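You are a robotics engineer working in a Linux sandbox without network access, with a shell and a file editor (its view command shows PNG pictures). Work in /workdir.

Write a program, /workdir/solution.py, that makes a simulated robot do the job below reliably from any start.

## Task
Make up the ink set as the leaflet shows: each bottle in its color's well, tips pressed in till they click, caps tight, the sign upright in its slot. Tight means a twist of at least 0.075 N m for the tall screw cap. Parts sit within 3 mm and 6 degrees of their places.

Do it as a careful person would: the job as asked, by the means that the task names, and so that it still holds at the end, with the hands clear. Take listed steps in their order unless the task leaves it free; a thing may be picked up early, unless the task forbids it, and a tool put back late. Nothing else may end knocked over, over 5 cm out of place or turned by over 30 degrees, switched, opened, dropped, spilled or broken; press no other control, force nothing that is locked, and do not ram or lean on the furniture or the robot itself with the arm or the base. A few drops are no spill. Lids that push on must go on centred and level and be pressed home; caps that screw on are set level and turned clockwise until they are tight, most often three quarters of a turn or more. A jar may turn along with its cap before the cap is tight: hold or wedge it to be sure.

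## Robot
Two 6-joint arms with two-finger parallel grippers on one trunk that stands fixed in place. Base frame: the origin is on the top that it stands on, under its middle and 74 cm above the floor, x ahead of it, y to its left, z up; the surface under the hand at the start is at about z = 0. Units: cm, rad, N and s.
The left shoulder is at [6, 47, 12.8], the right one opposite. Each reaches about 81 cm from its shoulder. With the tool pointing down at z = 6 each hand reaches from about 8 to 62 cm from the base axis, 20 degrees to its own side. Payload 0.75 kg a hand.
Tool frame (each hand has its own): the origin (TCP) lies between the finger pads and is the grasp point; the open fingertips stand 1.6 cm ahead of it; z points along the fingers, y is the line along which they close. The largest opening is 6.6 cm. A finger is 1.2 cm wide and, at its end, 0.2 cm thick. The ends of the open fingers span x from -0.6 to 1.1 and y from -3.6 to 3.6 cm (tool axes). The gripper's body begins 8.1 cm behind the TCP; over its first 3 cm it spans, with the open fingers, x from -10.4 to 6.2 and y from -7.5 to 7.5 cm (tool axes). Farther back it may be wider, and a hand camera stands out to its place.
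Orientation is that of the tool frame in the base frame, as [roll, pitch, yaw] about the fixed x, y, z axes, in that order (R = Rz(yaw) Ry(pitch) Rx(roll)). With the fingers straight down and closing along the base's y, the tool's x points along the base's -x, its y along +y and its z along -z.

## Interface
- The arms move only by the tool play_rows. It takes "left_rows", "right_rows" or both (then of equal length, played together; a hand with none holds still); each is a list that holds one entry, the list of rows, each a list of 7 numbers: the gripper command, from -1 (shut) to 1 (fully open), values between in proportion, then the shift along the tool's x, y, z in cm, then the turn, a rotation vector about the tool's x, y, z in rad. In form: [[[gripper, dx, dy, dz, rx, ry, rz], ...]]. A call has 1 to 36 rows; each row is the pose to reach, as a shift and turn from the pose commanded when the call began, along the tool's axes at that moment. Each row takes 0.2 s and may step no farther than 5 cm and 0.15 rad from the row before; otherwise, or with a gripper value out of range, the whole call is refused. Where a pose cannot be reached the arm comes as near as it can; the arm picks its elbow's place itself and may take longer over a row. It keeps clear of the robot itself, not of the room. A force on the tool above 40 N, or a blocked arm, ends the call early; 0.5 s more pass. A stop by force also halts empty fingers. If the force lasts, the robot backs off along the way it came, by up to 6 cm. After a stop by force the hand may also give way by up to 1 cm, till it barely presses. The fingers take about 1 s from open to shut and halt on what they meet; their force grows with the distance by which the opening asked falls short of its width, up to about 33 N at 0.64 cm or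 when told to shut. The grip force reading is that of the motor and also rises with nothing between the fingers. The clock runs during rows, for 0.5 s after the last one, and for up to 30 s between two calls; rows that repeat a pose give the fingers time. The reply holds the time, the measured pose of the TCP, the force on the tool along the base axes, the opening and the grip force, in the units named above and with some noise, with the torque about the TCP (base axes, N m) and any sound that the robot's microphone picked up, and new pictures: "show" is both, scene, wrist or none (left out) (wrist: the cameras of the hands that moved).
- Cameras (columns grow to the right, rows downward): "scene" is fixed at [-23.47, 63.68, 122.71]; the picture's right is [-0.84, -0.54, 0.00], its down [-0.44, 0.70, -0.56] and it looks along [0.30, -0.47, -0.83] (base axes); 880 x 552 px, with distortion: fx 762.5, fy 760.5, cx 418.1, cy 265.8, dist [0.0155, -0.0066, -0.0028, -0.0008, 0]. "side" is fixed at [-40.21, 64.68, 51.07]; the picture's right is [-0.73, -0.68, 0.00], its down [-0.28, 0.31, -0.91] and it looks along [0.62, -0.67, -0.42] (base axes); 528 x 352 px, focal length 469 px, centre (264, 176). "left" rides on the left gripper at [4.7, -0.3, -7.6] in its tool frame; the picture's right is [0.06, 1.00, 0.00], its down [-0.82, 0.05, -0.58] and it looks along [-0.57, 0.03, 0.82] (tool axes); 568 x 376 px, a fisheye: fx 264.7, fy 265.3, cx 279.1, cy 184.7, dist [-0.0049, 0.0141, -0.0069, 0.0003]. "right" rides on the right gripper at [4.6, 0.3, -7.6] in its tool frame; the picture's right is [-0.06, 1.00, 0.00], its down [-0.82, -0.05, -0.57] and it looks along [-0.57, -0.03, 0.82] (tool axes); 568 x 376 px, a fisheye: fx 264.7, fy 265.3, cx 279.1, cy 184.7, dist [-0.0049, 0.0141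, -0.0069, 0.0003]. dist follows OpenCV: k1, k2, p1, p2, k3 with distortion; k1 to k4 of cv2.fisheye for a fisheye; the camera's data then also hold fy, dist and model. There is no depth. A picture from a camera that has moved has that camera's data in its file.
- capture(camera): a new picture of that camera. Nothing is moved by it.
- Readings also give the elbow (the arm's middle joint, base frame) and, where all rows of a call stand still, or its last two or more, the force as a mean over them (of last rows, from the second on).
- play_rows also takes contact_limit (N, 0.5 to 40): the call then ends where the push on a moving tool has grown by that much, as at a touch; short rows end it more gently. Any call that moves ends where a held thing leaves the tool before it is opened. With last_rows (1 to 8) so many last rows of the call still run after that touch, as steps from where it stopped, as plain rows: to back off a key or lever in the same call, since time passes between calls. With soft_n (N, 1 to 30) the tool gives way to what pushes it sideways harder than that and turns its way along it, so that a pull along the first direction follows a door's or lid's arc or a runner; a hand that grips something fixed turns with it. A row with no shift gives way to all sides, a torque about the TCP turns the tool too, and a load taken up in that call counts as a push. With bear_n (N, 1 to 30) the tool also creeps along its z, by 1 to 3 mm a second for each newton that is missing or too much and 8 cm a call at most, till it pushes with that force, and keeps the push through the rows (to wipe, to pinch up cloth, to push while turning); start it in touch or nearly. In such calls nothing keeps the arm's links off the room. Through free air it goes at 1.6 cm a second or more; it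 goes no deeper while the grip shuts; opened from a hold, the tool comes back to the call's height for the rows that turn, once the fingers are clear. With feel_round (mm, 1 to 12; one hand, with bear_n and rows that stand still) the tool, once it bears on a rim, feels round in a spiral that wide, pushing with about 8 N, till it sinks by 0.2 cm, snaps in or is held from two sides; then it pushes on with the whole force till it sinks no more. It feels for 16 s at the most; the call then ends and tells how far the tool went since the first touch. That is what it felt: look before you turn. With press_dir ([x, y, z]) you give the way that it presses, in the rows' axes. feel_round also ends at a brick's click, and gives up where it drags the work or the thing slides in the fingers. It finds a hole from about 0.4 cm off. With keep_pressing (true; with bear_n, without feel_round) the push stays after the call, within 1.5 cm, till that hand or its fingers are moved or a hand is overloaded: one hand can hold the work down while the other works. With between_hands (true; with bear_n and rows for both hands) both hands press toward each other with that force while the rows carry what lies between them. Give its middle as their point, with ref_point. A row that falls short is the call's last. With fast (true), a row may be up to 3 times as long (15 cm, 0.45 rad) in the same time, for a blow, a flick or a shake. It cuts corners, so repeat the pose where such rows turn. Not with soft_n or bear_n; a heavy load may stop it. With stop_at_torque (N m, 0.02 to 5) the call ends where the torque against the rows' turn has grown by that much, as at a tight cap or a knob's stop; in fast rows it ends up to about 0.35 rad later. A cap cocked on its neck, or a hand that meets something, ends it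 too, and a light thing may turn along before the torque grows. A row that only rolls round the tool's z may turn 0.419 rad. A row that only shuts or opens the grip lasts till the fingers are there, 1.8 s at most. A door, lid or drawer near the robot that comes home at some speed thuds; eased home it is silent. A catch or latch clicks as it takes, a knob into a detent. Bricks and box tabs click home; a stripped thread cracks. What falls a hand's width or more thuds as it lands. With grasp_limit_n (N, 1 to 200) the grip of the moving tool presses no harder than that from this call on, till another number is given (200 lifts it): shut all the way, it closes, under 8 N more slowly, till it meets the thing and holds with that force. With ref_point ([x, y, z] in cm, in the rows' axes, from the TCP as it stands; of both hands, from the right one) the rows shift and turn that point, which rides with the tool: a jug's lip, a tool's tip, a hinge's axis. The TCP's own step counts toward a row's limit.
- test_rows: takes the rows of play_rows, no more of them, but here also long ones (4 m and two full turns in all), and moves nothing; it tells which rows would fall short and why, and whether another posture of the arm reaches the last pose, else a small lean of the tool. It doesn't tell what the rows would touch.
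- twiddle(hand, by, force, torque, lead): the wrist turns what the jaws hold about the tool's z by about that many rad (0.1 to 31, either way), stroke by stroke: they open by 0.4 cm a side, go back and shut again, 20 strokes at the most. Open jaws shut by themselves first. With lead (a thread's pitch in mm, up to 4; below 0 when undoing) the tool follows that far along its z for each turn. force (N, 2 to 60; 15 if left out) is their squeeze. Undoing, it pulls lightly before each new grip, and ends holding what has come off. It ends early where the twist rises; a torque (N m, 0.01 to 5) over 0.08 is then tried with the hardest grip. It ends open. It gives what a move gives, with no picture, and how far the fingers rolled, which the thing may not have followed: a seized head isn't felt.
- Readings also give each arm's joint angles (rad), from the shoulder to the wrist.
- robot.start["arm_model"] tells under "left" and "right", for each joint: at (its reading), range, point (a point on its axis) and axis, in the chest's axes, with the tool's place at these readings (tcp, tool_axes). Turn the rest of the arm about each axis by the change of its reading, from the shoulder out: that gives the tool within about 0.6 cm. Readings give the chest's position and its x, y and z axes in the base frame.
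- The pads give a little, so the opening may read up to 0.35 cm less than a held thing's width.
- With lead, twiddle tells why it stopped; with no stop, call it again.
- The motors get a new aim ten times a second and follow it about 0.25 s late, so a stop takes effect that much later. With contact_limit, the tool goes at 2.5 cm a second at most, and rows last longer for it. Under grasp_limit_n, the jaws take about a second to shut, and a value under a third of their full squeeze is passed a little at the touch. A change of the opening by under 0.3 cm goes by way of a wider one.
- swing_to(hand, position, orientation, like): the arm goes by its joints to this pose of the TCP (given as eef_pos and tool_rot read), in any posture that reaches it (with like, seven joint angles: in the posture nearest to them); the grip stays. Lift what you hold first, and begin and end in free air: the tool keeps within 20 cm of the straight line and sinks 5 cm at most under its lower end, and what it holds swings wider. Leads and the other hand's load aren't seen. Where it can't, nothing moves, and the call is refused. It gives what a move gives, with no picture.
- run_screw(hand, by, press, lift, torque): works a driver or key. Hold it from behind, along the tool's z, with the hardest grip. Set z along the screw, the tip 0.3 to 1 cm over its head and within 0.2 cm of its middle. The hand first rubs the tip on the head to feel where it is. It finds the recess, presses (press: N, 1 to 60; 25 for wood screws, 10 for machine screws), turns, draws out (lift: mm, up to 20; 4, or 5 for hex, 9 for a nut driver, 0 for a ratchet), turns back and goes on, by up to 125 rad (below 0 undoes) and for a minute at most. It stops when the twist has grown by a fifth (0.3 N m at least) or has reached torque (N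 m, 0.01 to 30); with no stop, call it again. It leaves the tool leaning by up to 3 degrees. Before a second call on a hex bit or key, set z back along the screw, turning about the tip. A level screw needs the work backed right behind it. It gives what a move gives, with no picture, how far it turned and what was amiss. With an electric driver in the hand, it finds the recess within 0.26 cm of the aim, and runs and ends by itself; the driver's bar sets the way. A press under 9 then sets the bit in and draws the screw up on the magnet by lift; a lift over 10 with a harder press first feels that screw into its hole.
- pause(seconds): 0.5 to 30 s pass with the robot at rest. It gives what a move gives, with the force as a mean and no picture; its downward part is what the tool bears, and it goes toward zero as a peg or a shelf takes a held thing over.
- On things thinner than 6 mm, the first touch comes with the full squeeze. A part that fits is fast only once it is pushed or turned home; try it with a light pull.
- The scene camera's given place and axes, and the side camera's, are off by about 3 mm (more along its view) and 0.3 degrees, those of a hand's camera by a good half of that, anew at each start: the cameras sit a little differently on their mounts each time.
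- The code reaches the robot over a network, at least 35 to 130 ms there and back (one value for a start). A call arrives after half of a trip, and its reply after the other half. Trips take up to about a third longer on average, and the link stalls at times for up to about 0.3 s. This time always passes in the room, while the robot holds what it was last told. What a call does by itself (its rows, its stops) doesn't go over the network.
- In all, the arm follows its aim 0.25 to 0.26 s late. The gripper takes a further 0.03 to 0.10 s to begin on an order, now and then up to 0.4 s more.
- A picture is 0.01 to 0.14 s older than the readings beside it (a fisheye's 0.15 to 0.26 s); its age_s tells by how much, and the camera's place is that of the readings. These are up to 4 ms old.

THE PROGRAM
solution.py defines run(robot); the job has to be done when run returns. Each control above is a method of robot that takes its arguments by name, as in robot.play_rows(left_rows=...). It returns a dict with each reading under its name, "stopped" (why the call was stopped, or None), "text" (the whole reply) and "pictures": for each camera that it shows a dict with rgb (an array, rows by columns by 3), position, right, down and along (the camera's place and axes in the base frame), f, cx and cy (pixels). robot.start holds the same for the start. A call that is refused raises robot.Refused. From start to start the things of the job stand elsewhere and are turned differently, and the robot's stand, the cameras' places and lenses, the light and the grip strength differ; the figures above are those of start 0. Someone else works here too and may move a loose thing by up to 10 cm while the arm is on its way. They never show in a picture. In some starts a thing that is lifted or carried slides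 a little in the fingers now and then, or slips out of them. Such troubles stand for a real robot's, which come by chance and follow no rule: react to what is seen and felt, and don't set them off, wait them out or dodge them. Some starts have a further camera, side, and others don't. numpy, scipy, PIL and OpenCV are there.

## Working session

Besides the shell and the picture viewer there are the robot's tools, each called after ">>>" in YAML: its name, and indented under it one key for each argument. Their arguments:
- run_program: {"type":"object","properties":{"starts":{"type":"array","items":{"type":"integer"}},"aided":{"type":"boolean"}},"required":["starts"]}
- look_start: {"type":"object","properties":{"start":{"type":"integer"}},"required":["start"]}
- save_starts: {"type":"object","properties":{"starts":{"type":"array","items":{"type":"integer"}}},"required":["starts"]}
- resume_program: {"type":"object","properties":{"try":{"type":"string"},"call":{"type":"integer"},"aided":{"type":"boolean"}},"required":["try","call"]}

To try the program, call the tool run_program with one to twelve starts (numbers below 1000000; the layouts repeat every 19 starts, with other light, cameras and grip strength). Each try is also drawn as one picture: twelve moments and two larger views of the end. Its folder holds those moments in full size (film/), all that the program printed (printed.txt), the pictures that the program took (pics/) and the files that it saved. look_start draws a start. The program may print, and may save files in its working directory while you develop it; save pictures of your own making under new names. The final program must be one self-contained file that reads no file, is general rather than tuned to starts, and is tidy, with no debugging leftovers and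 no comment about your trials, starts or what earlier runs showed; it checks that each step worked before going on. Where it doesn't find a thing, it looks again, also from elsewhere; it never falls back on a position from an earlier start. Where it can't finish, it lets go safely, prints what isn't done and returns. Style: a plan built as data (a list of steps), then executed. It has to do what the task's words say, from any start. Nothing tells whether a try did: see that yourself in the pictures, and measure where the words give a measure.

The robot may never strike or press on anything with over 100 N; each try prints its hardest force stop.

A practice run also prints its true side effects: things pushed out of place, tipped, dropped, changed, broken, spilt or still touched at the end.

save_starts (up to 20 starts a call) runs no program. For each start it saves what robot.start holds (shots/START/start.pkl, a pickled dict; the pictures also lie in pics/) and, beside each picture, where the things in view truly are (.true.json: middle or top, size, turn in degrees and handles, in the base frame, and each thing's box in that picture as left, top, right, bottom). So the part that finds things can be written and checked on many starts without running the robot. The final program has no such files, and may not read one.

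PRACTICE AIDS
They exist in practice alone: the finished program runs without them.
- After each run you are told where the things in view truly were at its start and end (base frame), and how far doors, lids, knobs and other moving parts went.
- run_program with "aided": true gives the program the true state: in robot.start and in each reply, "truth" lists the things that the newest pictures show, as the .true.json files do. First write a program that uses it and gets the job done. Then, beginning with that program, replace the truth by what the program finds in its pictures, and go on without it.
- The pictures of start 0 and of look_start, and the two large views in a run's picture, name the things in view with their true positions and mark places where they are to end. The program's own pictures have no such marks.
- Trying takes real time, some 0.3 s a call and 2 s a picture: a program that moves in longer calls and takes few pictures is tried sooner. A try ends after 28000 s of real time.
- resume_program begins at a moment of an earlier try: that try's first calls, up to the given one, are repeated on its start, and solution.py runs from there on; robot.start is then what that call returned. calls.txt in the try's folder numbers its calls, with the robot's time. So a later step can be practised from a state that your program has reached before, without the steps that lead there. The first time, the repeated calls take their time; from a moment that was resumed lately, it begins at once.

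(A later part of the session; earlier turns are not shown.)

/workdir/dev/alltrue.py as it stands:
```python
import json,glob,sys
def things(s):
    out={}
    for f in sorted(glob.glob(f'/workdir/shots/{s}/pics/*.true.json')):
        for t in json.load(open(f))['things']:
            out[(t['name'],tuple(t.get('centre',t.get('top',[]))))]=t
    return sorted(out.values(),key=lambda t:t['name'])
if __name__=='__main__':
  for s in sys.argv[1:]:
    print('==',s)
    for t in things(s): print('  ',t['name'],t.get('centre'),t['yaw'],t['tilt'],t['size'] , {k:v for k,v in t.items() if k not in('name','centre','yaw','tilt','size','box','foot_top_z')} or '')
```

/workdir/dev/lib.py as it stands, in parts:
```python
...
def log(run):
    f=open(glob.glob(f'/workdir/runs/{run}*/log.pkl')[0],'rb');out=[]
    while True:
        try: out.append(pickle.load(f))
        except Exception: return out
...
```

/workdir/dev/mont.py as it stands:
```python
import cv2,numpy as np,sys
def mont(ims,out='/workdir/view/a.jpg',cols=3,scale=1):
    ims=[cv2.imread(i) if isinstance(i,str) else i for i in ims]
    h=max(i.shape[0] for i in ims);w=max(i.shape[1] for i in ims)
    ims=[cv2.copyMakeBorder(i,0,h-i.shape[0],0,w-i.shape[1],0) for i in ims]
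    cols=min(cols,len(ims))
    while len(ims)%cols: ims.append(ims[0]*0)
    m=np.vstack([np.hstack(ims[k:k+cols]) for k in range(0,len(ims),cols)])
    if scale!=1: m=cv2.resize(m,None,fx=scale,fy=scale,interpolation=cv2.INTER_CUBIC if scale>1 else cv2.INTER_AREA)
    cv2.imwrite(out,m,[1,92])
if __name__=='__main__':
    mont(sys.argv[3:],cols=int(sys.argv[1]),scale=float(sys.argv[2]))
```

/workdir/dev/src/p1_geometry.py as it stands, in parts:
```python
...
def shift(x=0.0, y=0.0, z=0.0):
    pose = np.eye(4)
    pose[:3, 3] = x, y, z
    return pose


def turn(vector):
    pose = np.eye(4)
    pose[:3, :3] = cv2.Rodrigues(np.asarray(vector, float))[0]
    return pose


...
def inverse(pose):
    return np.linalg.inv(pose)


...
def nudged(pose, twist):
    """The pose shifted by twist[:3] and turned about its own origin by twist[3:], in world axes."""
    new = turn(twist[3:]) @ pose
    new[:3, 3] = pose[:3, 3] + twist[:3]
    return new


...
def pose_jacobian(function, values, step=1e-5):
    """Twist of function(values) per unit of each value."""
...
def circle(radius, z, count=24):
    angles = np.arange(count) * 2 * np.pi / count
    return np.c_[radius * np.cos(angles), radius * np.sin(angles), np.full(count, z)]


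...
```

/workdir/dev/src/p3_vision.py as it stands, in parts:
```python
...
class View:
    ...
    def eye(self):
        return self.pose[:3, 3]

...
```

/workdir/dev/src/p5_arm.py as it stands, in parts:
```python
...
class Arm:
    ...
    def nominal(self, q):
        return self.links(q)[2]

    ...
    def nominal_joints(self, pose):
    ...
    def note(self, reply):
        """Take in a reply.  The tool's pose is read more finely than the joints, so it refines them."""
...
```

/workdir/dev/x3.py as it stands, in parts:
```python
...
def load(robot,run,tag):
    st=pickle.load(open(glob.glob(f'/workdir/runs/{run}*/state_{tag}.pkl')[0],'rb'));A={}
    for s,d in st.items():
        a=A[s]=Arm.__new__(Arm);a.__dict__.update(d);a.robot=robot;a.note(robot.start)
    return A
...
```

```bash
cd /workdir/runs; grep  "STEP\|PICK\|LOWERED\|TROUBLE\|closed" 021_start8/trace.txt | cut -c1-200 | head -100
```

```text
[0 0s] STEP tray found cpu 1
[3 6s] STEP table surveyed cpu 1
[37 112s] STEP green bottle in its well cpu 49
[37 112s] PICK green bottle left tilt 0 cost 0.75 [ 8.99 27.65  4.31] U -> [3.4  7.   3.22] U
[46 129s] closed green bottle 2.69
[59 142s] LOWERED green bottle -0.01 [0. 0. 0.] [-0.08 -2.12 -0.11 -0.43 -0.03  0.16]
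[63 147s] STEP red bottle in its well cpu 50
[63 147s] PICK red bottle left tilt 0 cost 0.75 [ 1.99 14.73  4.31] U -> [-3.4   7.    3.22] U
[70 155s] closed red bottle 2.69
[87 173s] LOWERED red bottle 0.05 [0. 0. 0.] [-0.54 -3.95  0.48 -0.8  -0.16 -0.21]
[91 177s] STEP blue bottle in its well cpu 51
[91 177s] PICK blue bottle left tilt 7 cost 1.0 [-10.7   10.69   4.3 ] U -> [3.4  0.   3.22] U
[97 187s] closed blue bottle 2.69
[113 206s] LOWERED blue bottle -0.05 [0. 0. 0.] [-0.78 -2.4  -0.49 -0.43  0.03  0.39]
[117 210s] STEP orange bottle in its well cpu 52
[117 210s] PICK orange bottle left tilt 0 cost 0.75 [-3.09 34.59  3.06] U -> [-3.4   0.    3.22] U
[127 223s] closed orange bottle 2.69
[140 239s] LOWERED orange bottle 0.07 [0. 0. 0.] [-0.3  -3.54  0.73 -0.32 -0.15  0.06]
[144 244s] STEP purple bottle in its well cpu 53
[144 244s] PICK purple bottle left tilt 23 cost 1.73 [13.19 36.12  3.09] U -> [ 3.4  -7.    3.22] U
[150 255s] closed purple bottle 2.7
[168 277s] LOWERED purple bottle -0.02 [0. 0. 0.] [-0.85 -1.22 -0.21 -0.8  -0.22  0.34]
[172 281s] STEP yellow bottle in its well cpu 54
[172 281s] PICK yellow bottle left tilt 15 cost 1.28 [ 1.27 27.07  4.31] U -> [-3.4  -7.    3.22] U
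[179 291s] closed yellow bottle 2.7
[195 310s] LOWERED yellow bottle -0.04 [0. 0. 0.] [-0.47 -2.   -0.38 -0.47  0.35 -0.06]
[199 314s] STEP green tip clicked in cpu 55
[199 314s] PICK tip right tilt -22 cost 2.29 [16.17 -6.89  2.83] U -> [3.43 7.01 8.72] U
[211 334s] closed tip 1.34
[225 351s] LOWERED tip 1.27 [0. 0. 0.] [ 2.75  4.32 12.7   0.96 -1.05  0.14]
[233 358s] LOWERED tip 0.76 [0. 0. 0.] [ 1.05  0.17  7.62  0.1  -0.03 -0.11]
[239 364s] LOWERED tip 1.04 [0.17 0.   0.  ] [ 1.64  1.84 10.36  0.35 -0.35  0.49]
[250 374s] LOWERED tip 0.68 [0.   0.17 0.  ] [ 0.39  3.97  6.78  0.77 -0.36 -0.05]
[261 384s] LOWERED tip 0.51 [-0.17  0.    0.  ] [-1.25 -0.52  5.13  0.68 -0.65  0.4 ]
[266 389s] STEP red tip clicked in cpu 56
[266 389s] PICK tip right tilt 15 cost 1.44 [ 13.35 -12.49   2.83] U -> [-3.4   7.05  8.71] U
[273 401s] closed tip 1.34
[283 414s] LOWERED tip 0.6 [0. 0. 0.] [-0.59  1.    6.    0.73 -0.03  0.54]
[294 424s] LOWERED tip 0.68 [0. 0. 0.] [-0.45  2.17  6.78  0.7  -0.12  0.23]
[303 432s] LOWERED tip 0.62 [0.17 0.   0.  ] [ 1.39  0.52  6.22  0.88 -0.05 -0.21]
[312 440s] LOWERED tip 0.65 [0.   0.17 0.  ] [ 0.37  3.71  6.52  0.34 -0.39  0.18]
[325 453s] LOWERED tip 0.92 [-0.17  0.    0.  ] [-0.99  1.24  9.16  0.41 -0.62 -0.19]
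[337 464s] LOWERED tip 0.65 [-0.   -0.17  0.  ] [0.55 0.39 6.52 0.75 0.03 0.43]
[349 475s] LOWERED tip 0.73 [0.3 0.  0. ] [2.09 0.45 7.29 0.15 0.65 0.1 ]
[358 483s] LOWERED tip 0.68 [0.15 0.26 0.  ] [1.56 4.1  6.8  0.43 0.32 0.47]
[371 496s] LOWERED tip 0.63 [-0.15  0.26  0.  ] [-0.51  2.87  6.32  0.55 -0.7   0.03]
[383 507s] LOWERED tip 0.7 [-0.3  0.   0. ] [-3.43 -0.45  6.97  0.76 -0.34 -0.25]
[396 519s] LOWERED tip 0.68 [-0.15 -0.26  0.  ] [-4.07 -2.93  6.85  0.78 -0.15  0.05]
[408 530s] LOWERED tip 1.32 [ 0.15 -0.26  0.  ] [ 1.48 -1.92 13.21  0.7  -0.2  -0.15]
[409 531s] TROUBLE the tip does not go in
[420 544s] LOWERED tip -0.06 [0. 0. 0.] [ 2.05  1.8  -0.58  0.71 -0.56  0.04]
[424 548s] STEP red tip clicked in cpu 59
[424 548s] PICK tip right tilt 15 cost 1.44 [ 13.27 -12.56   2.83] U -> [-3.4   7.05  8.71] U
[431 557s] closed tip 1.34
[444 572s] LOWERED tip 0.85 [0. 0. 0.] [ 2.29  2.45  8.48  0.17 -0.76 -0.16]
[456 583s] LOWERED tip 0.91 [0. 0. 0.] [ 0.91  1.75  9.09  0.24 -0.56  0.16]
[468 594s] LOWERED tip 0.56 [0.17 0.   0.  ] [ 1.26  1.09  5.58  0.61  0.14 -0.13]
[477 603s] LOWERED tip 0.62 [0.   0.17 0.  ] [ 1.08  3.5   6.19  0.29 -0.81  0.21]
[489 614s] LOWERED tip 1.14 [-0.17  0.    0.  ] [ 0.22  1.26 11.36  0.09 -0.49  0.08]
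[501 625s] LOWERED tip 0.61 [-0.   -0.17  0.  ] [ 0.01 -3.23  6.14  0.72  0.02  0.18]
[514 637s] LOWERED tip 0.55 [0.3 0.  0. ] [ 0.84 -2.03  5.52  0.21  0.61  0.41]
[522 645s] LOWERED tip 1.26 [0.15 0.26 0.  ] [ 1.98  3.77 12.59  0.03 -0.36  0.19]
[531 653s] LOWERED tip 0.56 [-0.15  0.26  0.  ] [-1.61  4.24  5.56  0.85 -0.4   0.04]
[538 659s] LOWERED tip 0.56 [-0.3  0.   0. ] [-3.92  0.8   5.63  0.72 -0.06  0.35]
[549 669s] LOWERED tip 0.57 [-0.15 -0.26  0.  ] [-1.77 -2.51  5.74  0.12 -0.2   0.12]
[564 683s] LOWERED tip 0.16 [ 0.15 -0.26  0.  ] [ 1.66  0.73  1.58  1.5  -0.22 -0.25]
[574 694s] TROUBLE the tip has not clicked
[576 695s] STEP red tip clicked in cpu 62
[584 711s] closed tip 1.34
[593 721s] STEP blue tip clicked in cpu 62
[593 721s] PICK tip right tilt 7 cost 1.42 [  1.   -23.79   2.8 ] U -> [3.38 0.05 8.7 ] U
[601 735s] closed tip 1.34
[611 748s] LOWERED tip 0.67 [0. 0. 0.] [ 1.05 -0.12  6.73  0.41 -0.64 -0.05]
[620 756s] LOWERED tip 0.59 [0. 0. 0.] [ 0.56  0.33  5.88  0.4   0.01 -0.  ]
[633 768s] LOWERED tip 0.91 [0.17 0.   0.  ] [ 3.93  3.19  9.11  0.45 -0.13  0.02]
[642 776s] LOWERED tip 0.65 [0.   0.17 0.  ] [ 0.08  2.75  6.47  0.47 -0.43 -0.31]
[655 788s] LOWERED tip 0.65 [-0.17  0.    0.  ] [-4.1  -1.38  6.54  0.31 -0.26  0.04]
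[666 798s] LOWERED tip 0.78 [-0.   -0.17  0.  ] [ 0.85  0.63  7.82  1.17 -0.15 -0.33]
[675 806s] LOWERED tip 1.11 [0.3 0.  0. ] [ 4.03  1.24 11.08  0.64  0.04 -0.21]
[688 818s] LOWERED tip 0.63 [0.15 0.26 0.  ] [-0.76  1.09  6.31  0.42 -0.2  -0.02]
[693 823s] LOWERED tip 1.55 [-0.15  0.26  0.  ] [-1.17  4.59 15.54  0.58 -0.39  0.2 ]
[704 833s] LOWERED tip 0.66 [-0.3  0.   0. ] [-3.42 -0.12  6.58  0.5  -0.57  0.21]
[715 843s] LOWERED tip 0.62 [-0.15 -0.26  0.  ] [-0.68 -1.78  6.18  0.45 -0.56  0.11]
[724 851s] LOWERED tip 0.62 [ 0.15 -0.26  0.  ] [ 1.16 -2.58  6.22  0.87 -0.3  -0.18]
[725 852s] TROUBLE the tip does not go in
[737 866s] LOWERED tip -0.08 [0. 0. 0.] [ 0.37 -0.17 -0.81 -0.32 -0.7  -0.1 ]
[741 871s] STEP blue tip clicked in cpu 65
[741 871s] PICK tip right tilt 7 cost 1.44 [  1.   -23.86   2.78] U -> [3.38 0.05 8.7 ] U
[749 880s] closed tip 1.36
[760 893s] LOWERED tip -0.44 [0. 0. 0.] [-0.43  0.61 -4.41  0.16 -0.14 -0.14]
[770 903s] TROUBLE the tip has not clicked
[773 906s] STEP blue tip clicked in cpu 66
[776 917s] TROUBLE the tip is not where it was
[778 918s] STEP blue tip clicked in cpu 66
[814 1022s] TROUBLE the right arm was stopped on its way
[817 1025s] STEP blue tip clicked in cpu 86
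[879 1220s] PICK tip right tilt 7 cost 1.27 [ -0.27 -28.04   2.81] U -> [3.38 0.05 8.7 ] U
[888 1232s] closed tip 1.36
[902 1249s] LOWERED tip 0.54 [0. 0. 0.] [0.64 2.1  5.43 0.42 0.17 0.03]
[912 1259s] TROUBLE the tip has not clicked
```

```bash
cd /workdir/runs; awk -F'[[ ]' '($2>=37 && $2<=63)||($2>=266 && $2<=305)' 021_start8/trace.txt | cut -c1-190
```

```text
[37 112s]   view right 104 0.76 [-0.02  0.    0.02  0.07  0.01  0.04] [-0.04 -0.03  0.01  0.1  -0.02  0.05]
[37 112s] sighting tip [  1.   -23.79   2.8 ] U 0.95 0.48 39 err[-0.   0.1  0. ] tilt 0/0
[37 112s] sighting tip [16.17 -6.89  2.83] U 0.57 0.35 33 err[0.7 0.1 0.3] tilt 0/0
[37 112s] STEP green bottle in its well cpu 49
[37 112s] PICK green bottle left tilt 0 cost 0.75 [ 8.99 27.65  4.31] U -> [3.4  7.   3.22] U
[37 112s] travel right 0 0 1.9 [ 0.1  -0.45  1.9   0.    1.6   0.  ]
[38 118s]   follow right 9 [ -1.06 -11.08  11.87   1.68  -1.98   1.2 ] [-2.99 -0.17 -1.08]
[38 118s] travel left 0 0 1.9 [ 0.51  0.26  1.62 -0.05  1.24 -0.49]
[39 121s]   follow left 11 [-4.17  4.04  3.12  6.12  1.53 -3.32] [-0.85  1.12 -2.58]
[40 122s]   view left 41 0.72 [ 0.02 -0.03  0.02 -0.08 -0.04  0.03] [ 0.03 -0.05  0.02 -0.11 -0.06  0.03]
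[40 122s] confirm green bottle 0.55 0.55 15 [ 0.23 -0.72 -0.09  0.    0.   -5.91] err[ 0.2 -0.2  0. ] tilt 0/0 
[41 124s]   follow left 5 [ 4.03  6.54 -9.05 -2.51  7.17 -1.49] [ 0.41 -1.64 -0.32]
[42 125s]   view left 32 0.71 [ 0.02  0.    0.01 -0.02 -0.04  0.02] [ 0.03  0.    0.02 -0.04 -0.06  0.02]
[42 125s] confirm green bottle 0.55 0.51 20 [ 0.04 -0.05 -0.26  0.    0.   -0.34] err[ 0.2 -0.2 -0.2] tilt 0/0 
[43 126s]   follow left 1 [ 3.37  3.37 -4.09 -2.14  3.58  2.8 ] [-0.13 -1.11 -0.33]
[43 126s]   settle [ 0.12  1.11  0.33 -0.17 -0.09  0.09]
[44 127s]   follow left 1 [-3.42  0.07  5.57 -0.26 -3.99 -3.62] [-0.26  1.82 -1.5 ]
[44 127s]   settle [ 0.26 -1.79  1.81 -0.54 -0.14  0.26]
[45 128s]   follow left 1 [-0.18  0.8   0.33  0.59 -0.18  0.85] [-0.13  0.04 -0.42]
[45 128s]   settle [ 0.13 -0.09  0.42  0.04  0.02 -0.03]
[46 129s] closed green bottle 2.69
[46 129s] slip [ 0.17 -0.03  1.01  0.11  0.23  0.03]
[47 130s]   follow left 4 [ 0.06 -5.88 13.18  1.74 -5.36  1.13] [-2.56  0.98 -1.26]
[47 130s] travel left 0 0 1.9 [ 0.93  0.57  1.09 -0.05  1.45 -0.69]
[48 133s]   follow left 8 [  4.05   5.32 -15.87  -4.27   9.31   5.68] [ 0.04 -2.07  2.02]
[49 134s]   view left 132 0.68 [-0.01  0.04  0.    0.08  0.02 -0.02] [-0.    0.04  0.01  0.1   0.04 -0.02]
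[49 134s] inhand green bottle 33 0.41 [-0.73  0.    0.17 -0.   -0.69 -0.  ] err[-0.   0.3 -0.1] tilt 0/0 err[-0.  -0.1 -0.3] tilt 1/0 
[50 135s]   follow left 3 [ 0.    0.19  0.18 -4.42  1.16  0.39] [ 0.53  0.75 -0.13]
[51 136s]   view left 138 0.66 [ 0.01  0.03 -0.01  0.09 -0.02  0.02] [ 0.01  0.03  0.    0.11 -0.02  0.02]
[51 136s] inhand green bottle 37 0.46 [-0.9   0.   -0.15  0.   -0.84 -0.  ] err[-0.3  0.3  0.3] tilt 0/1 err[-0.3 -0.1  0.5] tilt 1/1 
[52 137s]   follow left 1 [-1.61 -3.26  0.87  2.61 -1.33  2.19] [0.34 0.06 1.4 ]
[52 137s]   settle [-0.34 -0.06 -1.4   0.26  0.01 -0.24]
[53 138s]   sink 0.35 0.28 [3.43 6.7 ] [1.6, -1.8, 4.0] 2.69
[54 138s]   sink 0.7 0.7 [3.42 6.71] [0.9, -0.6, 4.8] 2.69
[55 139s]   sink 1.05 1.01 [3.39 6.65] [2.5, -4.7, 4.2] 2.69
[56 140s]   sink 1.4 1.31 [3.34 6.66] [3.6, -2.7, 4.2] 2.69
[57 141s]   sink 1.75 1.74 [3.36 6.61] [1.8, -2.8, 4.3] 2.69
[58 142s]   sink 2.1 2.08 [3.36 6.6 ] [1.3, -3.3, 4.4] 2.69
[59 142s]   sink 2.45 2.12 [3.39 6.56] [4.5, -6.0, 15.5] 2.69
[59 142s] LOWERED green bottle -0.01 [0. 0. 0.] [-0.08 -2.12 -0.11 -0.43 -0.03  0.16]
[62 146s]   follow left 5 [ -2.26  -1.41   7.51   4.92  -1.25 -10.26] [-0.67  1.17 -1.52]
[63 147s]   view left 178 0.62 [-0.    0.01 -0.02  0.08  0.01  0.01] [-0.    0.   -0.01  0.1   0.01  0.01]
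[63 147s] confirm green bottle 0.6 0.6 13 [ 0.34  0.14 -0.05  0.    0.    0.17] err[0.3 0.1 0.2] tilt 0/0 
[63 147s] STEP red bottle in its well cpu 50
[63 147s] PICK red bottle left tilt 0 cost 0.75 [ 1.99 14.73  4.31] U -> [-3.4   7.    3.22] U
[63 147s] travel left 0 0 1.9 [ 0.85  0.33  1.5  -0.05  1.27 -0.63]
[266 389s]   follow right 4 [-0.19 -7.38 33.23 -2.22 -6.63 -3.4 ] [-1.48 -3.14 -7.07]
[266 389s] STEP red tip clicked in cpu 56
[266 389s] PICK tip right tilt 15 cost 1.44 [ 13.35 -12.49   2.83] U -> [-3.4   7.05  8.71] U
[266 389s] travel right 0 6 1.9 [ 0.7   0.54  1.29 -0.01  1.07 -0.15]
[267 395s]   follow right 21 [ 0.45 -3.31 -0.76  8.5  -3.83 -2.66] [-0.25  2.    2.31]
[268 395s]   view right 34 0.36 [-0.03 -0.02 -0.01 -0.04  0.03  0.06] [-0.04 -0.04 -0.01 -0.05  0.02  0.06]
[268 395s] confirm tip 0.64 0.64 17 [-0.81 -0.57 -0.01  0.    0.    0.  ] err? 
[269 397s]   follow right 4 [-2.62  3.54 -8.63 -1.28  6.45 -6.47] [ 1.84 -0.57  0.59]
[270 398s]   view right 17 0.31 [-0.03 -0.02 -0.01 -0.03  0.02  0.04] [-0.04 -0.03 -0.02 -0.04  0.02  0.05]
[270 398s] confirm tip 0.6 0.51 20 [-0.   -0.08  0.08  0.    0.    0.  ] err? 
[271 399s]   follow right 1 [ 2.12 -3.27  2.66  1.36 -7.53  5.53] [-0.14  1.61  1.29]
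[271 399s]   settle [ 0.14 -1.61 -1.29 -0.4   0.26  0.23]
[272 400s]   follow right 1 [ 0.18 -0.06  0.21 -0.31 -0.45  0.1 ] [-0.01  0.05 -0.01]
[272 400s]   settle [ 0.02 -0.1   0.01  0.14  0.31  0.03]
[273 401s] closed tip 1.34
[273 401s] slip [-1.09 -0.27 -0.63 -0.27 -0.18  0.06]
[274 403s]   follow right 4 [ 0.43 -0.9  15.27  0.68 -9.34  1.72] [-1.98 -1.2  -4.22]
[274 403s] travel right 0 3 1.9 [ 1.15  0.77  0.67 -0.03  1.47 -0.09]
[275 406s]   follow right 12 [  2.12  10.43 -30.02  -3.71  18.49   2.3 ] [-0.01  1.26  3.24]
[276 407s]   view right 74 0.59 [ 0.01  0.    0.    0.02  0.   -0.  ] [0.02 0.   0.   0.02 0.01 0.  ]
[276 407s] inhand tip 24 0.83 [-1.33  0.    0.41 -0.   -2.22 -0.  ] err? err? 
[277 408s]   follow right 3 [-1.05 -0.78  5.08 -1.85 -4.1   0.43] [ 0.88 -0.46 -1.09]
[278 409s]   view right 58 0.43 [0.   0.01 0.02 0.05 0.01 0.  ] [0.01 0.01 0.02 0.05 0.01 0.01]
[278 409s] inhand tip 26 0.9 [ 0.03 -0.    0.07  0.    0.05 -0.  ] err? err? 
[279 410s]   follow right 1 [-1.27  2.84  3.7   4.57  0.8  -4.46] [-0.47 -0.67 -2.97]
[279 410s]   settle [ 0.47  0.67  2.97  0.29 -0.36 -0.19]
[280 411s]   follow right 1 [ 0.07 -1.07  5.82 -0.35 -4.94 -3.31] [ 0.01 -0.05 -1.14]
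[280 411s]   settle [ 0.12  0.02  1.14 -0.14 -0.09 -0.37]
[281 412s]   sink 0.35 0.24 [-3.54  6.93] [8.4, 18.5, 3.0] 1.34
[282 413s]   sink 0.7 0.29 [-3.54  6.95] [8.2, 17.9, 3.5] 1.34
[283 414s]   sink 1.05 0.36 [-3.51  6.99] [9.1, 19.0, 5.8] 1.34
[283 414s] LOWERED tip 0.6 [0. 0. 0.] [-0.59  1.    6.    0.73 -0.03  0.54]
[285 416s]   follow right 2 [-0.61 -3.23 11.61  1.2  -5.29 -6.32] [-0.26 -0.87 -1.8 ]
[286 416s]   view right 75 0.56 [ 0.03  0.02  0.03  0.05 -0.02  0.02] [ 0.05  0.02  0.03  0.05 -0.01  0.03]
[286 416s] inhand tip 22 0.76 [-0.22  0.    0.09 -0.   -0.38  0.  ] err? err? 
[287 418s]   follow right 1 [-1.51  2.08 -6.57 -1.03  4.63 -0.23] [ 1.09 -0.28  0.8 ]
[287 418s]   settle [-1.09  0.28 -0.8   0.03  0.05  0.08]
[288 418s]   follow right 1 [ 1.44  0.4   5.32 -2.27  1.97  0.72] [-0.92 -0.99 -2.13]
[288 418s]   settle [ 0.9   1.    1.36  0.41 -0.33  0.02]
[289 419s]   follow right 1 [-0.36  1.36  2.6   1.46 -3.59 -1.58] [ 0.04  0.25 -1.55]
[289 419s]   settle [-0.02 -0.23  2.65  0.11 -0.14 -0.04]
[290 420s]   follow right 1 [ 0.37  4.44 -3.09 -2.46  7.44  0.19] [-0.16 -0.96 -1.9 ]
[290 420s]   settle [ 0.23  0.93  1.91  0.45 -0.15 -0.05]
[291 421s]   follow right 1 [ 0.13 -1.45 -2.11  1.89  2.32  0.04] [-0.45  0.11  1.49]
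[291 421s]   settle [ 0.45 -0.09  0.23  0.08 -0.15 -0.06]
[292 422s]   sink 0.35 0.09 [-3.47  7.05] [9.0, 21.4, 2.1] 1.34
[293 423s]   sink 0.7 0.37 [-3.48  7.02] [9.6, 20.9, 3.4] 1.34
[294 424s]   sink 1.05 0.38 [-3.5  7.1] [9.2, 19.3, 4.8] 1.34
[294 424s] LOWERED tip 0.68 [0. 0. 0.] [-0.45  2.17  6.78  0.7  -0.12  0.23]
[296 426s]   follow right 2 [-0.35 -0.12  0.04 -2.65 -2.54 -1.23] [0.87 0.13 0.16]
[297 427s]   view right 88 0.63 [0.   0.01 0.02 0.02 0.02 0.01] [0.01 0.01 0.02 0.02 0.03 0.02]
[297 427s] inhand tip 24 0.83 [ 0.13  0.   -0.01  0.    0.29  0.  ] err? err? 
[298 428s]   follow right 1 [  1.13   5.54 -10.45  -2.34   1.92   1.46] [0.39 1.34 0.17]
[298 428s]   settle [-0.39 -1.34 -0.17 -0.1   0.18  0.03]
[299 429s]   follow right 1 [-1.02 -4.35  9.16  0.45 -4.54  0.58] [ 0.19 -0.81 -0.33]
[299 429s]   settle [-0.2   0.78  0.46  0.28  0.03  0.12]
[300 430s]   follow right 1 [-1.44  0.23 -1.83  4.47  3.59 -0.09] [-0.18 -0.34  0.35]
[300 430s]   settle [ 0.17  0.36 -0.03  0.05 -0.3   0.16]
[301 430s]   sink 0.35 0.4 [-3.27  6.96] [10.3, 22.1, 3.7] 1.34
[302 431s]   sink 0.7 0.48 [-3.3   6.92] [8.8, 21.4, 4.1] 1.34
[303 432s]   sink 1.05 0.46 [-3.32  6.92] [7.8, 19.5, 6.0] 1.34
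[303 432s] LOWERED tip 0.62 [0.17 0.   0.  ] [ 1.39  0.52  6.22  0.88 -0.05 -0.21]
[305 434s]   follow right 2 [-1.06 -6.69 11.79  0.34 -5.82  0.21] [ 0.16 -1.    0.22]
```

```bash
cd /workdir/dev; cat > fr.py <<'E'
from lib import *
TRACE=lambda*a:0
def chain(run):
    f=open(glob.glob(f'/workdir/runs/{run}/log.pkl')[0],'rb');st=pickle.load(f)[2]
    class Rb: start=st
    A={k:Arm(Rb,k) for k in('left','right')};out={k:[] for k in A};C={k:np.eye(4) for k in A};seg={k:0 for k in A};n=0
    while True:
        try: name,kw,r=pickle.load(f)
        except Exception: break
        n+=1
        if name!='play_rows' or 'refused' in r: continue
        for k,a in A.items():
            if k+'_rows' in kw:
                rows=kw[k+'_rows'][0];row=rows[-1];C[k]=C[k]@shift(*row[1:4])@turn(row[4:]);q0=a.q;a.note(r)
                if r['stopped'] or any('out of reach' in x for x in r): seg[k]+=1;C[k]=np.eye(4)
                J=pose_jacobian(a.nominal,a.q);tau=J[:3].T@np.array(r[k+'_wrist_force'])/100+J[3:].T@np.array(r[k+'_wrist_torque'])
                out[k].append((n,seg[k],C[k],a.q,a.q-q0,tau,len(rows),a.opening))
    return out,A
if __name__=='__main__':
    D={r:chain(r) for r in ('021_start8','021_start0','021_start3')}
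    pickle.dump({r:(d[0],{k:a.shoulder for k,a in d[1].items()}) for r,d in D.items()},open('fr.pkl','wb'))
E
python fr.py; cat > t2.py <<'E'
from lib import *
from scipy.optimize import least_squares
D=pickle.load(open('fr.pkl','rb'));OUT={}
for r,(d,sh) in D.items():
  for k in d:
    a=Arm.__new__(Arm);a.shoulder=sh[k];a.sign=1 if k=='right' else -1
    segs=np.array([x[1] for x in d[k]]);sg=np.bincount(segs).argmax();L=[x for x in d[k] if x[1]==sg][:500]
    q=np.array([x[3] for x in L]);tau=np.array([x[5] for x in L]);T0=a.nominal(q[0])@inverse(L[0][2])
    def aims(p): T=nudged(T0,p);return np.array([a.nominal_joints(T@x[2]) for x in L])
    def res(p,show=False):
        e=q-aims(p);R=[]
        for j in range(6):
            M=np.c_[tau[:,j],np.sin(q[:,1]+.2),np.sin(q[:,1]+q[:,2])] if j==1 else np.c_[tau[:,j],np.sin(q[:,1]+q[:,2])] if j==2 else tau[:,[j]]
            c=np.linalg.lstsq(M,e[:,j],rcond=None)[0];R.append(e[:,j]-M@c)
            if show: print('  ',j,'K',round(1/c[0],1),c[1:]*1000,'res',round(R[-1].std()*1000,2),'e',np.percentile(e[:,j],[10,50,90])*1000)
        return np.concatenate(R)*1000
    p=least_squares(res,np.zeros(6),x_scale=[1,1,1,.02,.02,.02],loss='soft_l1',diff_step=None).x;print(r,k,len(L));res(p,True);OUT[r,k]=(L,aims(p))
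pickle.dump(OUT,open('fr2.pkl','wb'))
E
python t2.py
```

```text
021_start8 left 339
   0 K 1121.8 [] res 4.11 e [-4.769  0.078  5.117]
   1 K 391.5 [10.62  11.569] res 15.14 e [-0.94   6.975 42.319]
   2 K 450.6 [10.102] res 6.8 e [-2.834  6.635 20.987]
   3 K -340.5 [] res 3.94 e [-4.761 -0.382  5.418]
   4 K -8717.6 [] res 5.72 e [-7.809 -0.901  7.336]
   5 K 41.7 [] res 4.97 e [-6.381 -0.607  5.087]
021_start8 right 500
   0 K 544.7 [] res 3.24 e [-4.525 -0.201  3.648]
   1 K -441.2 [24.883 12.47 ] res 19.44 e [-1.788 25.052 57.339]
   2 K 595.4 [4.295] res 9.89 e [-12.126   1.661  16.614]
   3 K 442.9 [] res 3.51 e [-4.711 -0.193  4.096]
   4 K -1408.7 [] res 6.35 e [-8.061 -0.068  8.762]
   5 K 32.7 [] res 4.58 e [-6.944 -0.449  5.163]
021_start0 left 353
   0 K 427.3 [] res 3.17 e [-3.952  0.042  4.232]
   1 K 216.7 [13.132 10.261] res 13.89 e [-2.951  5.289 42.991]
   2 K 470.3 [5.855] res 4.75 e [-2.771  2.851 13.982]
   3 K -1250.6 [] res 3.81 e [-4.391  0.062  5.476]
   4 K 17804.3 [] res 4.32 e [-5.498 -0.382  4.827]
   5 K 27.3 [] res 4.92 e [-6.102  0.016  6.826]
021_start0 right 500
   0 K 320.4 [] res 2.01 e [-2.885  0.117  3.05 ]
   1 K 371.1 [25.519  7.947] res 18.16 e [-0.073 15.942 48.635]
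   2 K 532.6 [8.523] res 7.12 e [-3.981  4.696 19.103]
   3 K 140.5 [] res 2.84 e [-3.531 -0.381  3.698]
   4 K -963.2 [] res 6.68 e [-8.4    0.14   9.099]
   5 K 67.6 [] res 2.87 e [-3.534  0.108  3.747]
021_start3 left 144
   0 K 431.6 [] res 5.46 e [-7.159 -0.152  6.479]
   1 K -634.4 [-9.823 12.061] res 12.31 e [-3.117  5.709 30.074]
   2 K 391.6 [8.085] res 3.9 e [-0.225  9.269 17.938]
   3 K 415.5 [] res 5.33 e [-7.054 -0.387  7.854]
   4 K 1421.2 [] res 4.7 e [-7.287 -1.005  5.741]
   5 K 16.3 [] res 6.43 e [-7.835 -0.121  7.145]
021_start3 right 70
   0 K 69.7 [] res 8.42 e [-5.16   0.836  6.608]
   1 K -211.0 [ 2.517 10.394] res 14.28 e [-6.214  2.086 27.388]
   2 K 372.2 [9.051] res 6.04 e [-0.098  5.801 21.066]
   3 K 978.0 [] res 3.54 e [-6.13  -0.24   3.267]
   4 K -2230.9 [] res 7.14 e [-9.254 -1.02  10.234]
   5 K 44.9 [] res 5.62 e [-7.785 -0.267  7.382]
```

```bash
cd /workdir/dev; cat >> lib.py <<'E'

def scatter(x,y,c=None,title='',xr=None,yr=None,size=(420,300),line=False):
    W,H=size;im=np.full((H,W,3),255,np.uint8);x=np.asarray(x,float);y=np.asarray(y,float)
    xr=xr or (x.min(),x.max()+1e-9);yr=yr or (y.min(),y.max()+1e-9)
    P=lambda a,b:(int(35+(a-xr[0])/(xr[1]-xr[0])*(W-45)),int(H-20-(b-yr[0])/(yr[1]-yr[0])*(H-35)))
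    def ticks(r):
        s=10**np.floor(np.log10((r[1]-r[0])/4));s*=[m for m in(1,2,5,10) if (r[1]-r[0])/(s*m)<9][0];return np.arange(np.ceil(r[0]/s)*s,r[1]+1e-9,s)
    for t in ticks(xr): cv2.line(im,P(t,yr[0]),P(t,yr[1]),(225,)*3);cv2.putText(im,f'{round(t,6):g}',(P(t,0)[0]-10,H-5),0,.35,(0,0,0))
    for t in ticks(yr): cv2.line(im,P(xr[0],t),P(xr[1],t),(225,)*3);cv2.putText(im,f'{round(t,6):g}',(2,P(0,t)[1]+4),0,.35,(0,0,0))
    C=[(255,0,0),(0,0,255),(0,160,0),(0,0,0),(200,0,200),(0,160,220),(160,160,0)]
    for i,(a,b) in enumerate(zip(x,y)): cv2.circle(im,P(np.clip(a,*xr),np.clip(b,*yr)),2,C[0 if c is None else int(c[i])%7],-1)
    cv2.putText(im,title,(40,12),0,.45,(0,0,0));return im
E
cat > t2.py <<'E'
from lib import *
O=pickle.load(open('fr2.pkl','rb'));ims=[]
for key in [('021_start8','left'),('021_start8','right'),('021_start0','right')]:
    L,aim=O[key];q=np.array([x[3] for x in L]);dq=np.array([x[4] for x in L])*1000;e=(q-aim)*1000;rows=np.array([x[6] for x in L]);da=np.r_[np.zeros((1,6)),np.diff(aim,axis=0)]*1000
    st=np.sin(q[:,1]+.2)+np.sin(q[:,1]+q[:,2])
    for j in (0,1,2,4):
        m=np.abs(da[:,j])>.5
        ims.append(scatter(np.arcsinh(dq[m,j]/3),e[m,j],np.digitize(st[m],[1.5,1.7,1.8]),f'{key} j{j}',(-6,6),[(-15,15),(-20,80),(-25,40),0,(-20,20)][j]))
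mont(ims,cols=4)
E
python t2.py
```

```text
(no output)
```

View /workdir/view/a.jpg

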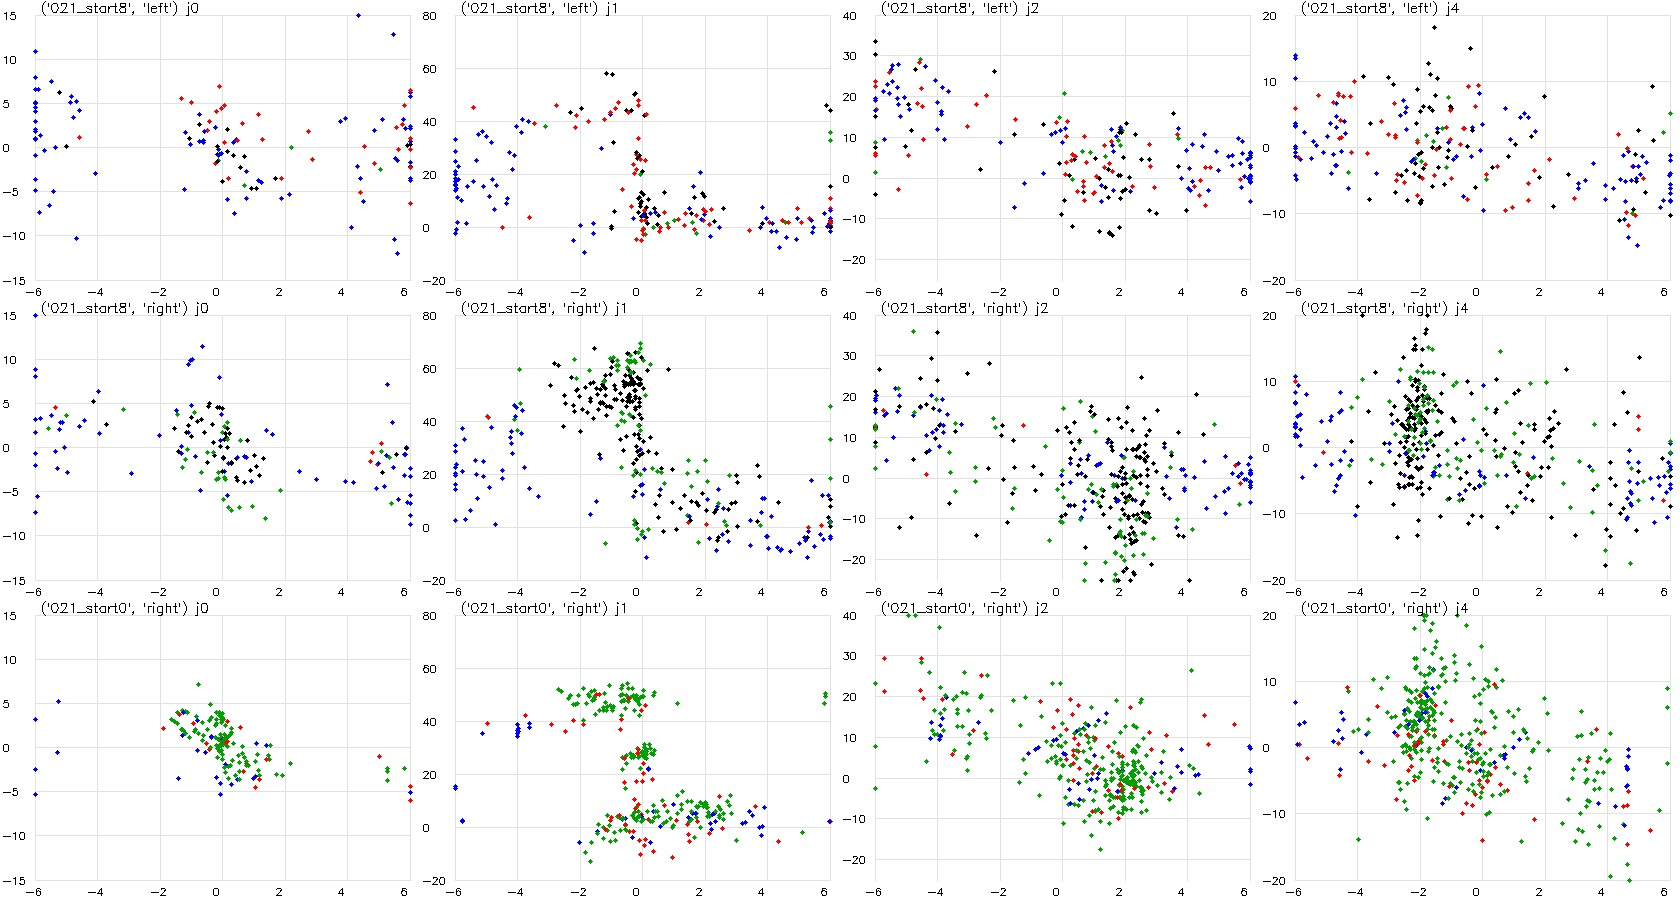

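```bash
cd /workdir/runs; for r in 021_start8 021_start0; do grep -A12 "^.* closed" $r/trace.txt | grep inhand | cut -c1-170; done | head -70
```

```text
[49 134s] inhand green bottle 33 0.41 [-0.73  0.    0.17 -0.   -0.69 -0.  ] err[-0.   0.3 -0.1] tilt 0/0 err[-0.  -0.1 -0.3] tilt 1/0 
[51 136s] inhand green bottle 37 0.46 [-0.9   0.   -0.15  0.   -0.84 -0.  ] err[-0.3  0.3  0.3] tilt 0/1 err[-0.3 -0.1  0.5] tilt 1/1 
[73 160s] inhand red bottle 44 0.55 [-4.38  0.   -0.1  -0.   -3.71  0.  ] err[-0.2  0.9  0.4] tilt 0/0 err[-0.2 -1.4  0.3] tilt 4/0 
[75 162s] inhand red bottle 45 0.56 [-0.27  0.    0.06 -0.   -0.15  0.  ] err[ 0.2 -2.1 -0.3] tilt 0/4 err[ 0.2 -2.3 -0.4] tilt 0/4 
[100 193s] inhand blue bottle 34 0.41 [-1.05  0.    0.09  0.   -0.91  0.  ] err[-0.4 -0.3 -0.7] tilt 0/0 err[-0.4 -0.8 -0.7] tilt 1/0 
[102 196s] inhand blue bottle 33 0.39 [-0.93  0.    0.19 -0.   -0.93  0.  ] err[ 0.  -0.8 -1.2] tilt 0/1 err[ 0.  -1.2 -1.2] tilt 1/1 
[130 230s] inhand orange bottle 55 0.7 [-3.29  0.   -0.23  0.   -3.38  0.  ] err[ 0.5 -0.3  0. ] tilt 0/1 err[ 0.5 -1.7  0.2] tilt 4/1 
[132 233s] inhand orange bottle 46 0.57 [-0.06 -0.    0.01  0.   -0.06  0.  ] err[ 0.1 -1.6  0.2] tilt 1/4 err[ 0.1 -1.6  0.2] tilt 1/4 
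[153 263s] inhand purple bottle 45 0.65 [-1.17 -0.    0.6  -0.   -0.68  0.  ] err[-0.3  0.1  0.5] tilt 0/0 err[-0.3 -0.8  0.4] tilt 0/0 
[155 265s] inhand purple bottle 32 0.46 [0.14 0.   0.01 0.   0.23 0.  ] err[-0.3 -0.6  0.4] tilt 0/1 err[-0.3 -0.6  0.4] tilt 1/1 
[182 298s] inhand yellow bottle 59 0.67 [-1.34  0.    0.18  0.   -0.42 -0.  ] err[0.3 0.2 0.3] tilt 0/0 err[ 0.3 -0.9  0.4] tilt 1/0 
[184 300s] inhand yellow bottle 52 0.6 [ 0.22  0.    0.15 -0.    0.41  0.  ] err[ 0.4 -1.4 -0.4] tilt 0/1 err[ 0.4 -1.4 -0.6] tilt 1/1 
[214 340s] inhand tip 13 0.93 [ 0.44 -0.   -0.11 -0.   -0.15  0.  ] err[ 0.1 -0.3 -0.6] tilt 0/0 err[ 0.1  0.1 -0.3] tilt 0/0 
[216 342s] inhand tip 8 0.57 [-0.09  0.   -0.09 -0.    0.01  0.  ] err[ 0.2 -0.3 -0.8] tilt 0/0 err[ 0.2 -0.4 -0.7] tilt 0/0 
[276 407s] inhand tip 24 0.83 [-1.33  0.    0.41 -0.   -2.22 -0.  ] err? err? 
[278 409s] inhand tip 26 0.9 [ 0.03 -0.    0.07  0.    0.05 -0.  ] err? err? 
[434 562s] inhand tip 29 0.85 [-0.87 -0.    0.31  0.   -1.19 -0.  ] err? err? 
[436 565s] inhand tip 27 0.79 [-0.28 -0.    0.23 -0.   -0.39  0.  ] err? err? 
[604 741s] inhand tip 23 0.74 [-0.01 -0.    0.47 -0.   -1.22 -0.  ] err[ 0.5  0.5 -0.1] tilt 0/1 err[ 0.4  0.2 -0.5] tilt 1/1 
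[606 743s] inhand tip 23 0.74 [ 0.2   0.   -0.02 -0.    0.36 -0.  ] err[-0.2  0.1 -0.2] tilt 1/2 err[-0.2  0.  -0.2] tilt 1/2 
[752 886s] inhand tip 10 0.33 [-1.17  0.   -0.33 -0.   -0.66  0.  ] err[ 1.2  3.6 -0.3] tilt 0/1 err[1.6 4.4 0.1] tilt 0/1 
[754 888s] inhand tip 9 0.28 [-0.4   0.   -0.04 -0.   -0.17 -0.  ] err[ 1.1  4.1 -0.2] tilt 0/1 err[ 1.2  4.4 -0.1] tilt 0/1 
[891 1238s] inhand tip 21 0.7 [-0.18  0.    0.17 -0.   -0.4  -0.  ] err[-0.  -0.7  0.5] tilt 0/0 err[ 0.  -0.7  0.4] tilt 0/0 
[984 1463s] inhand tip 26 0.84 [ 2.3  -0.    0.77  0.   -0.19  0.  ] err[2.9 0.4 1. ] tilt 0/0 err[0.5 0.4 0.3] tilt 0/0 
[1028 1541s] inhand tip 18 0.64 [ 0.68 -0.    0.3   0.   -0.48  0.  ] err[ 0.2  1.1 -0.1] tilt 0/2 err[-0.3  0.5 -0.4] tilt 1/2 
[1065 1584s] inhand cap 35 0.92 [-0.09 -0.    0.57 -0.   -0.51 -0.  ] err? err? 
[1244 1757s] inhand cap 35 0.92 [ 0.11  0.    0.59 -0.   -0.38  0.  ] err? err? 
[1355 1924s] inhand cap 32 0.97 [-0.1  -0.    0.12  0.   -0.26  0.  ] err? err? 
[1496 2135s] inhand cap 16 0.53 [-0.23  0.    0.39  0.   -0.85  0.  ] err[0.3 0.  0.6] tilt 0/1 err[0.2 0.  0.2] tilt 1/1 
[1652 2286s] inhand cap 18 0.6 [-0.33 -0.    0.15 -0.   -0.57 -0.  ] err[ 0.4  0.2 -0.2] tilt 0/0 err[ 0.5  0.1 -0.4] tilt 0/0 
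[1799 2428s] inhand cap 17 0.57 [-0.41  0.    0.24  0.   -0.77 -0.  ] err[ 0.2 -0.5  0.2] tilt 0/0 err[ 0.4 -0.5  0. ] tilt 1/0 
[1947 2573s] inhand cap 21 0.7 [-0.4   0.    0.25 -0.   -0.93 -0.  ] err[ 0.  -0.1  0.5] tilt 0/1 err[ 0.1 -0.1  0.3] tilt 1/1 
[2085 2707s] inhand cap 24 0.8 [-0.25  0.    0.25  0.   -0.79 -0.  ] err[-0.3  0.6  0.3] tilt 0/0 err[-0.3  0.5 -0. ] tilt 1/0 
[2197 2878s] inhand sign 18 0.56 [ 0.13  0.    0.15 -0.    0.29  0.  ] err[ 0.4  0.7 -0.1] tilt 0/0 err[ 0.4  0.8 -0.2] tilt 0/0 
[190 579s] inhand green bottle 47 0.58 [-1.49 -0.    0.13 -0.   -1.41 -0.  ] err[-0.1  0.2  0.4] tilt 0/0 err[-0.1 -0.5  0.2] tilt 1/0 
[215 611s] inhand red bottle 44 0.66 [-0.64  0.    0.66  0.   -0.38  0.  ] err[ 0.4  0.4 -1. ] tilt 90/90 err[ 0.  -0.  -1.9] tilt 90/90 
[235 638s] inhand red bottle 42 0.64 [ 1.64 -0.    1.55 -0.    2.36  0.  ] err[-0.  -0.2  0.5] tilt 0/1 err[ 0.9 -0.2  0.3] tilt 2/1 
[258 668s] inhand blue bottle 39 0.49 [-1.17  0.   -0.17  0.   -1.05  0.  ] err[-0.4  0.8  0.3] tilt 0/0 err[-0.4  0.2  0.4] tilt 1/0 
[284 700s] inhand orange bottle 52 0.64 [-3.2  -0.    0.17 -0.   -3.17 -0.  ] err[0.2 0.3 0.7] tilt 1/1 err[ 0.2 -1.2  0.5] tilt 4/1 
[319 748s] inhand purple bottle 29 0.35 [-0.94  0.   -0.22  0.   -0.86  0.  ] err[-0.8 -0.9  0.9] tilt 0/1 err[-0.8 -0.5  1.1] tilt 1/1 
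[344 783s] inhand yellow bottle 47 0.55 [-0.44  0.    0.42 -0.   -0.7  -0.  ] err[-0.5 -0.6  0.6] tilt 0/1 err[-0.5 -0.7  0.2] tilt 0/1 
[373 816s] inhand tip 20 0.71 [-0.18  0.    0.11  0.   -0.44  0.  ] err[ 0.2  0.1 -0.1] tilt 0/1 err[ 0.2  0.  -0.2] tilt 1/1 
[395 845s] inhand tip 21 0.75 [-0.05  0.   -0.2   0.   -0.07  0.  ] err? err? 
[418 878s] inhand tip 24 0.8 [ 0.91  0.    0.42 -0.   -0.04 -0.  ] err[-0.8  0.4  1.3] tilt 0/0 err[-1.1 -0.4  0.8] tilt 0/0 
[438 904s] inhand tip 23 0.82 [-0.51 -0.    0.02 -0.   -0.68  0.  ] err[-0.2  0.5 -0.1] tilt 0/0 err[-0.1  0.7 -0.1] tilt 1/0 
[458 934s] inhand tip 26 0.87 [-0.53  0.   -0.06  0.   -0.78  0.  ] err[-0.  -1.6 -0.3] tilt 90/90 err[-0.4 -1.9  0.1] tilt 89/90 
[478 965s] inhand tip 13 0.57 [-1.84  0.   -0.96  0.   -0.61  0.  ] err[-1.8  1.3 -1.3] tilt 0/1 err[-0.1  0.6 -1.6] tilt 1/1 
[540 1036s] inhand tip 23 0.82 [-0.03  0.   -0.05 -0.   -0.24  0.  ] err[-0.6  0.8 -0.6] tilt 0/0 err[-0.6  0.8 -0.5] tilt 0/0 
[566 1073s] inhand cap 26 0.87 [-0.21 -0.    0.19 -0.   -0.74  0.  ] err[ 0.3 -0.4  0.1] tilt 0/0 err[ 0.3 -0.3 -0.1] tilt 1/0 
[702 1276s] inhand cap 33 0.97 [-0.61 -0.   -0.03  0.   -0.46  0.  ] err[-0.5  0.7 -1.4] tilt 0/0 err[-0.4  1.1 -1.2] tilt 1/0 
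[836 1470s] inhand cap 18 0.56 [ 0.09 -0.    0.21 -0.   -0.27  0.  ] err? err? 
[1011 1639s] inhand cap 18 0.55 [ 0.58  0.   -0.4   0.    0.84  0.  ] err? err? 
[1127 1754s] inhand cap 17 0.53 [ 0.4   0.   -0.29  0.    0.57  0.  ] err? err? 
[1251 1876s] inhand cap 17 0.53 [ 0.18  0.   -0.2  -0.    0.3  -0.  ] err? err? 
[1398 2021s] inhand cap 19 0.58 [ 0.89  0.   -0.57 -0.    1.24 -0.  ] err? err? 
[1526 2146s] inhand cap 17 0.57 [-0.49  0.   -0.26 -0.   -0.13  0.  ] err? err? 
[1652 2335s] inhand cap 25 0.81 [-0.2   0.    0.68  0.   -1.42 -0.  ] err? err? 
[1760 2595s] inhand cap 15 0.5 [-0.84 -0.    1.08 -0.    3.69 -0.  ] err[0.5 0.7 3.3] tilt 1/179 err[1.7 0.7 2. ] tilt 3/179 
[1783 2623s] inhand cap 18 0.62 [-1.24  0.    0.14 -0.   -1.72 -0.  ] err[-1.1  0.9  0.4] tilt 1/180 err[-0.6  1.3  0.3] tilt 2/180 
[1869 2830s] inhand cap 15 0.5 [-0.4   0.    0.21  0.   -0.74 -0.  ] err[-0.8  1.   0.5] tilt 1/180 err[-0.7  1.1  0.3] tilt 1/180 
[2022 3222s] inhand cap 20 0.67 [ 0.14 -0.    0.08 -0.   -0.03  0.  ] err[-1.   1.4  0.1] tilt 0/180 err[-1.1  1.3  0.1] tilt 0/180 
[2223 3549s] inhand cap 18 0.6 [-0.12  0.   -0.01 -0.   -0.19  0.  ] err[-0.9  1.6  0.5] tilt 0/180 err[-0.9  1.7  0.5] tilt 0/180 
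[2406 3852s] inhand cap 18 0.6 [-0.25  0.    0.12 -0.   -0.5   0.  ] err[-1.3  1.3  0.9] tilt 0/179 err[-1.3  1.3  0.7] tilt 1/179 
[2600 4185s] inhand cap 21 0.7 [ 0.16  0.    0.29 -0.   -0.37 -0.  ] err[-0.8  1.   0.7] tilt 0/179 err[-0.9  0.7  0.5] tilt 0/179 
[2791 4519s] inhand cap 20 0.67 [ 0.01 -0.    0.11 -0.   -0.21 -0.  ] err[-1.   1.1  0.2] tilt 0/180 err[-1.1  1.   0.1] tilt 0/180 
[2845 4594s] inhand sign 47 0.84 [-0.84 -0.    0.28  0.   -0.42 -0.  ] err[-1.9  1.1 -1.3] tilt 0/0 err[-1.9  1.5 -1.2] tilt 1/0 
```

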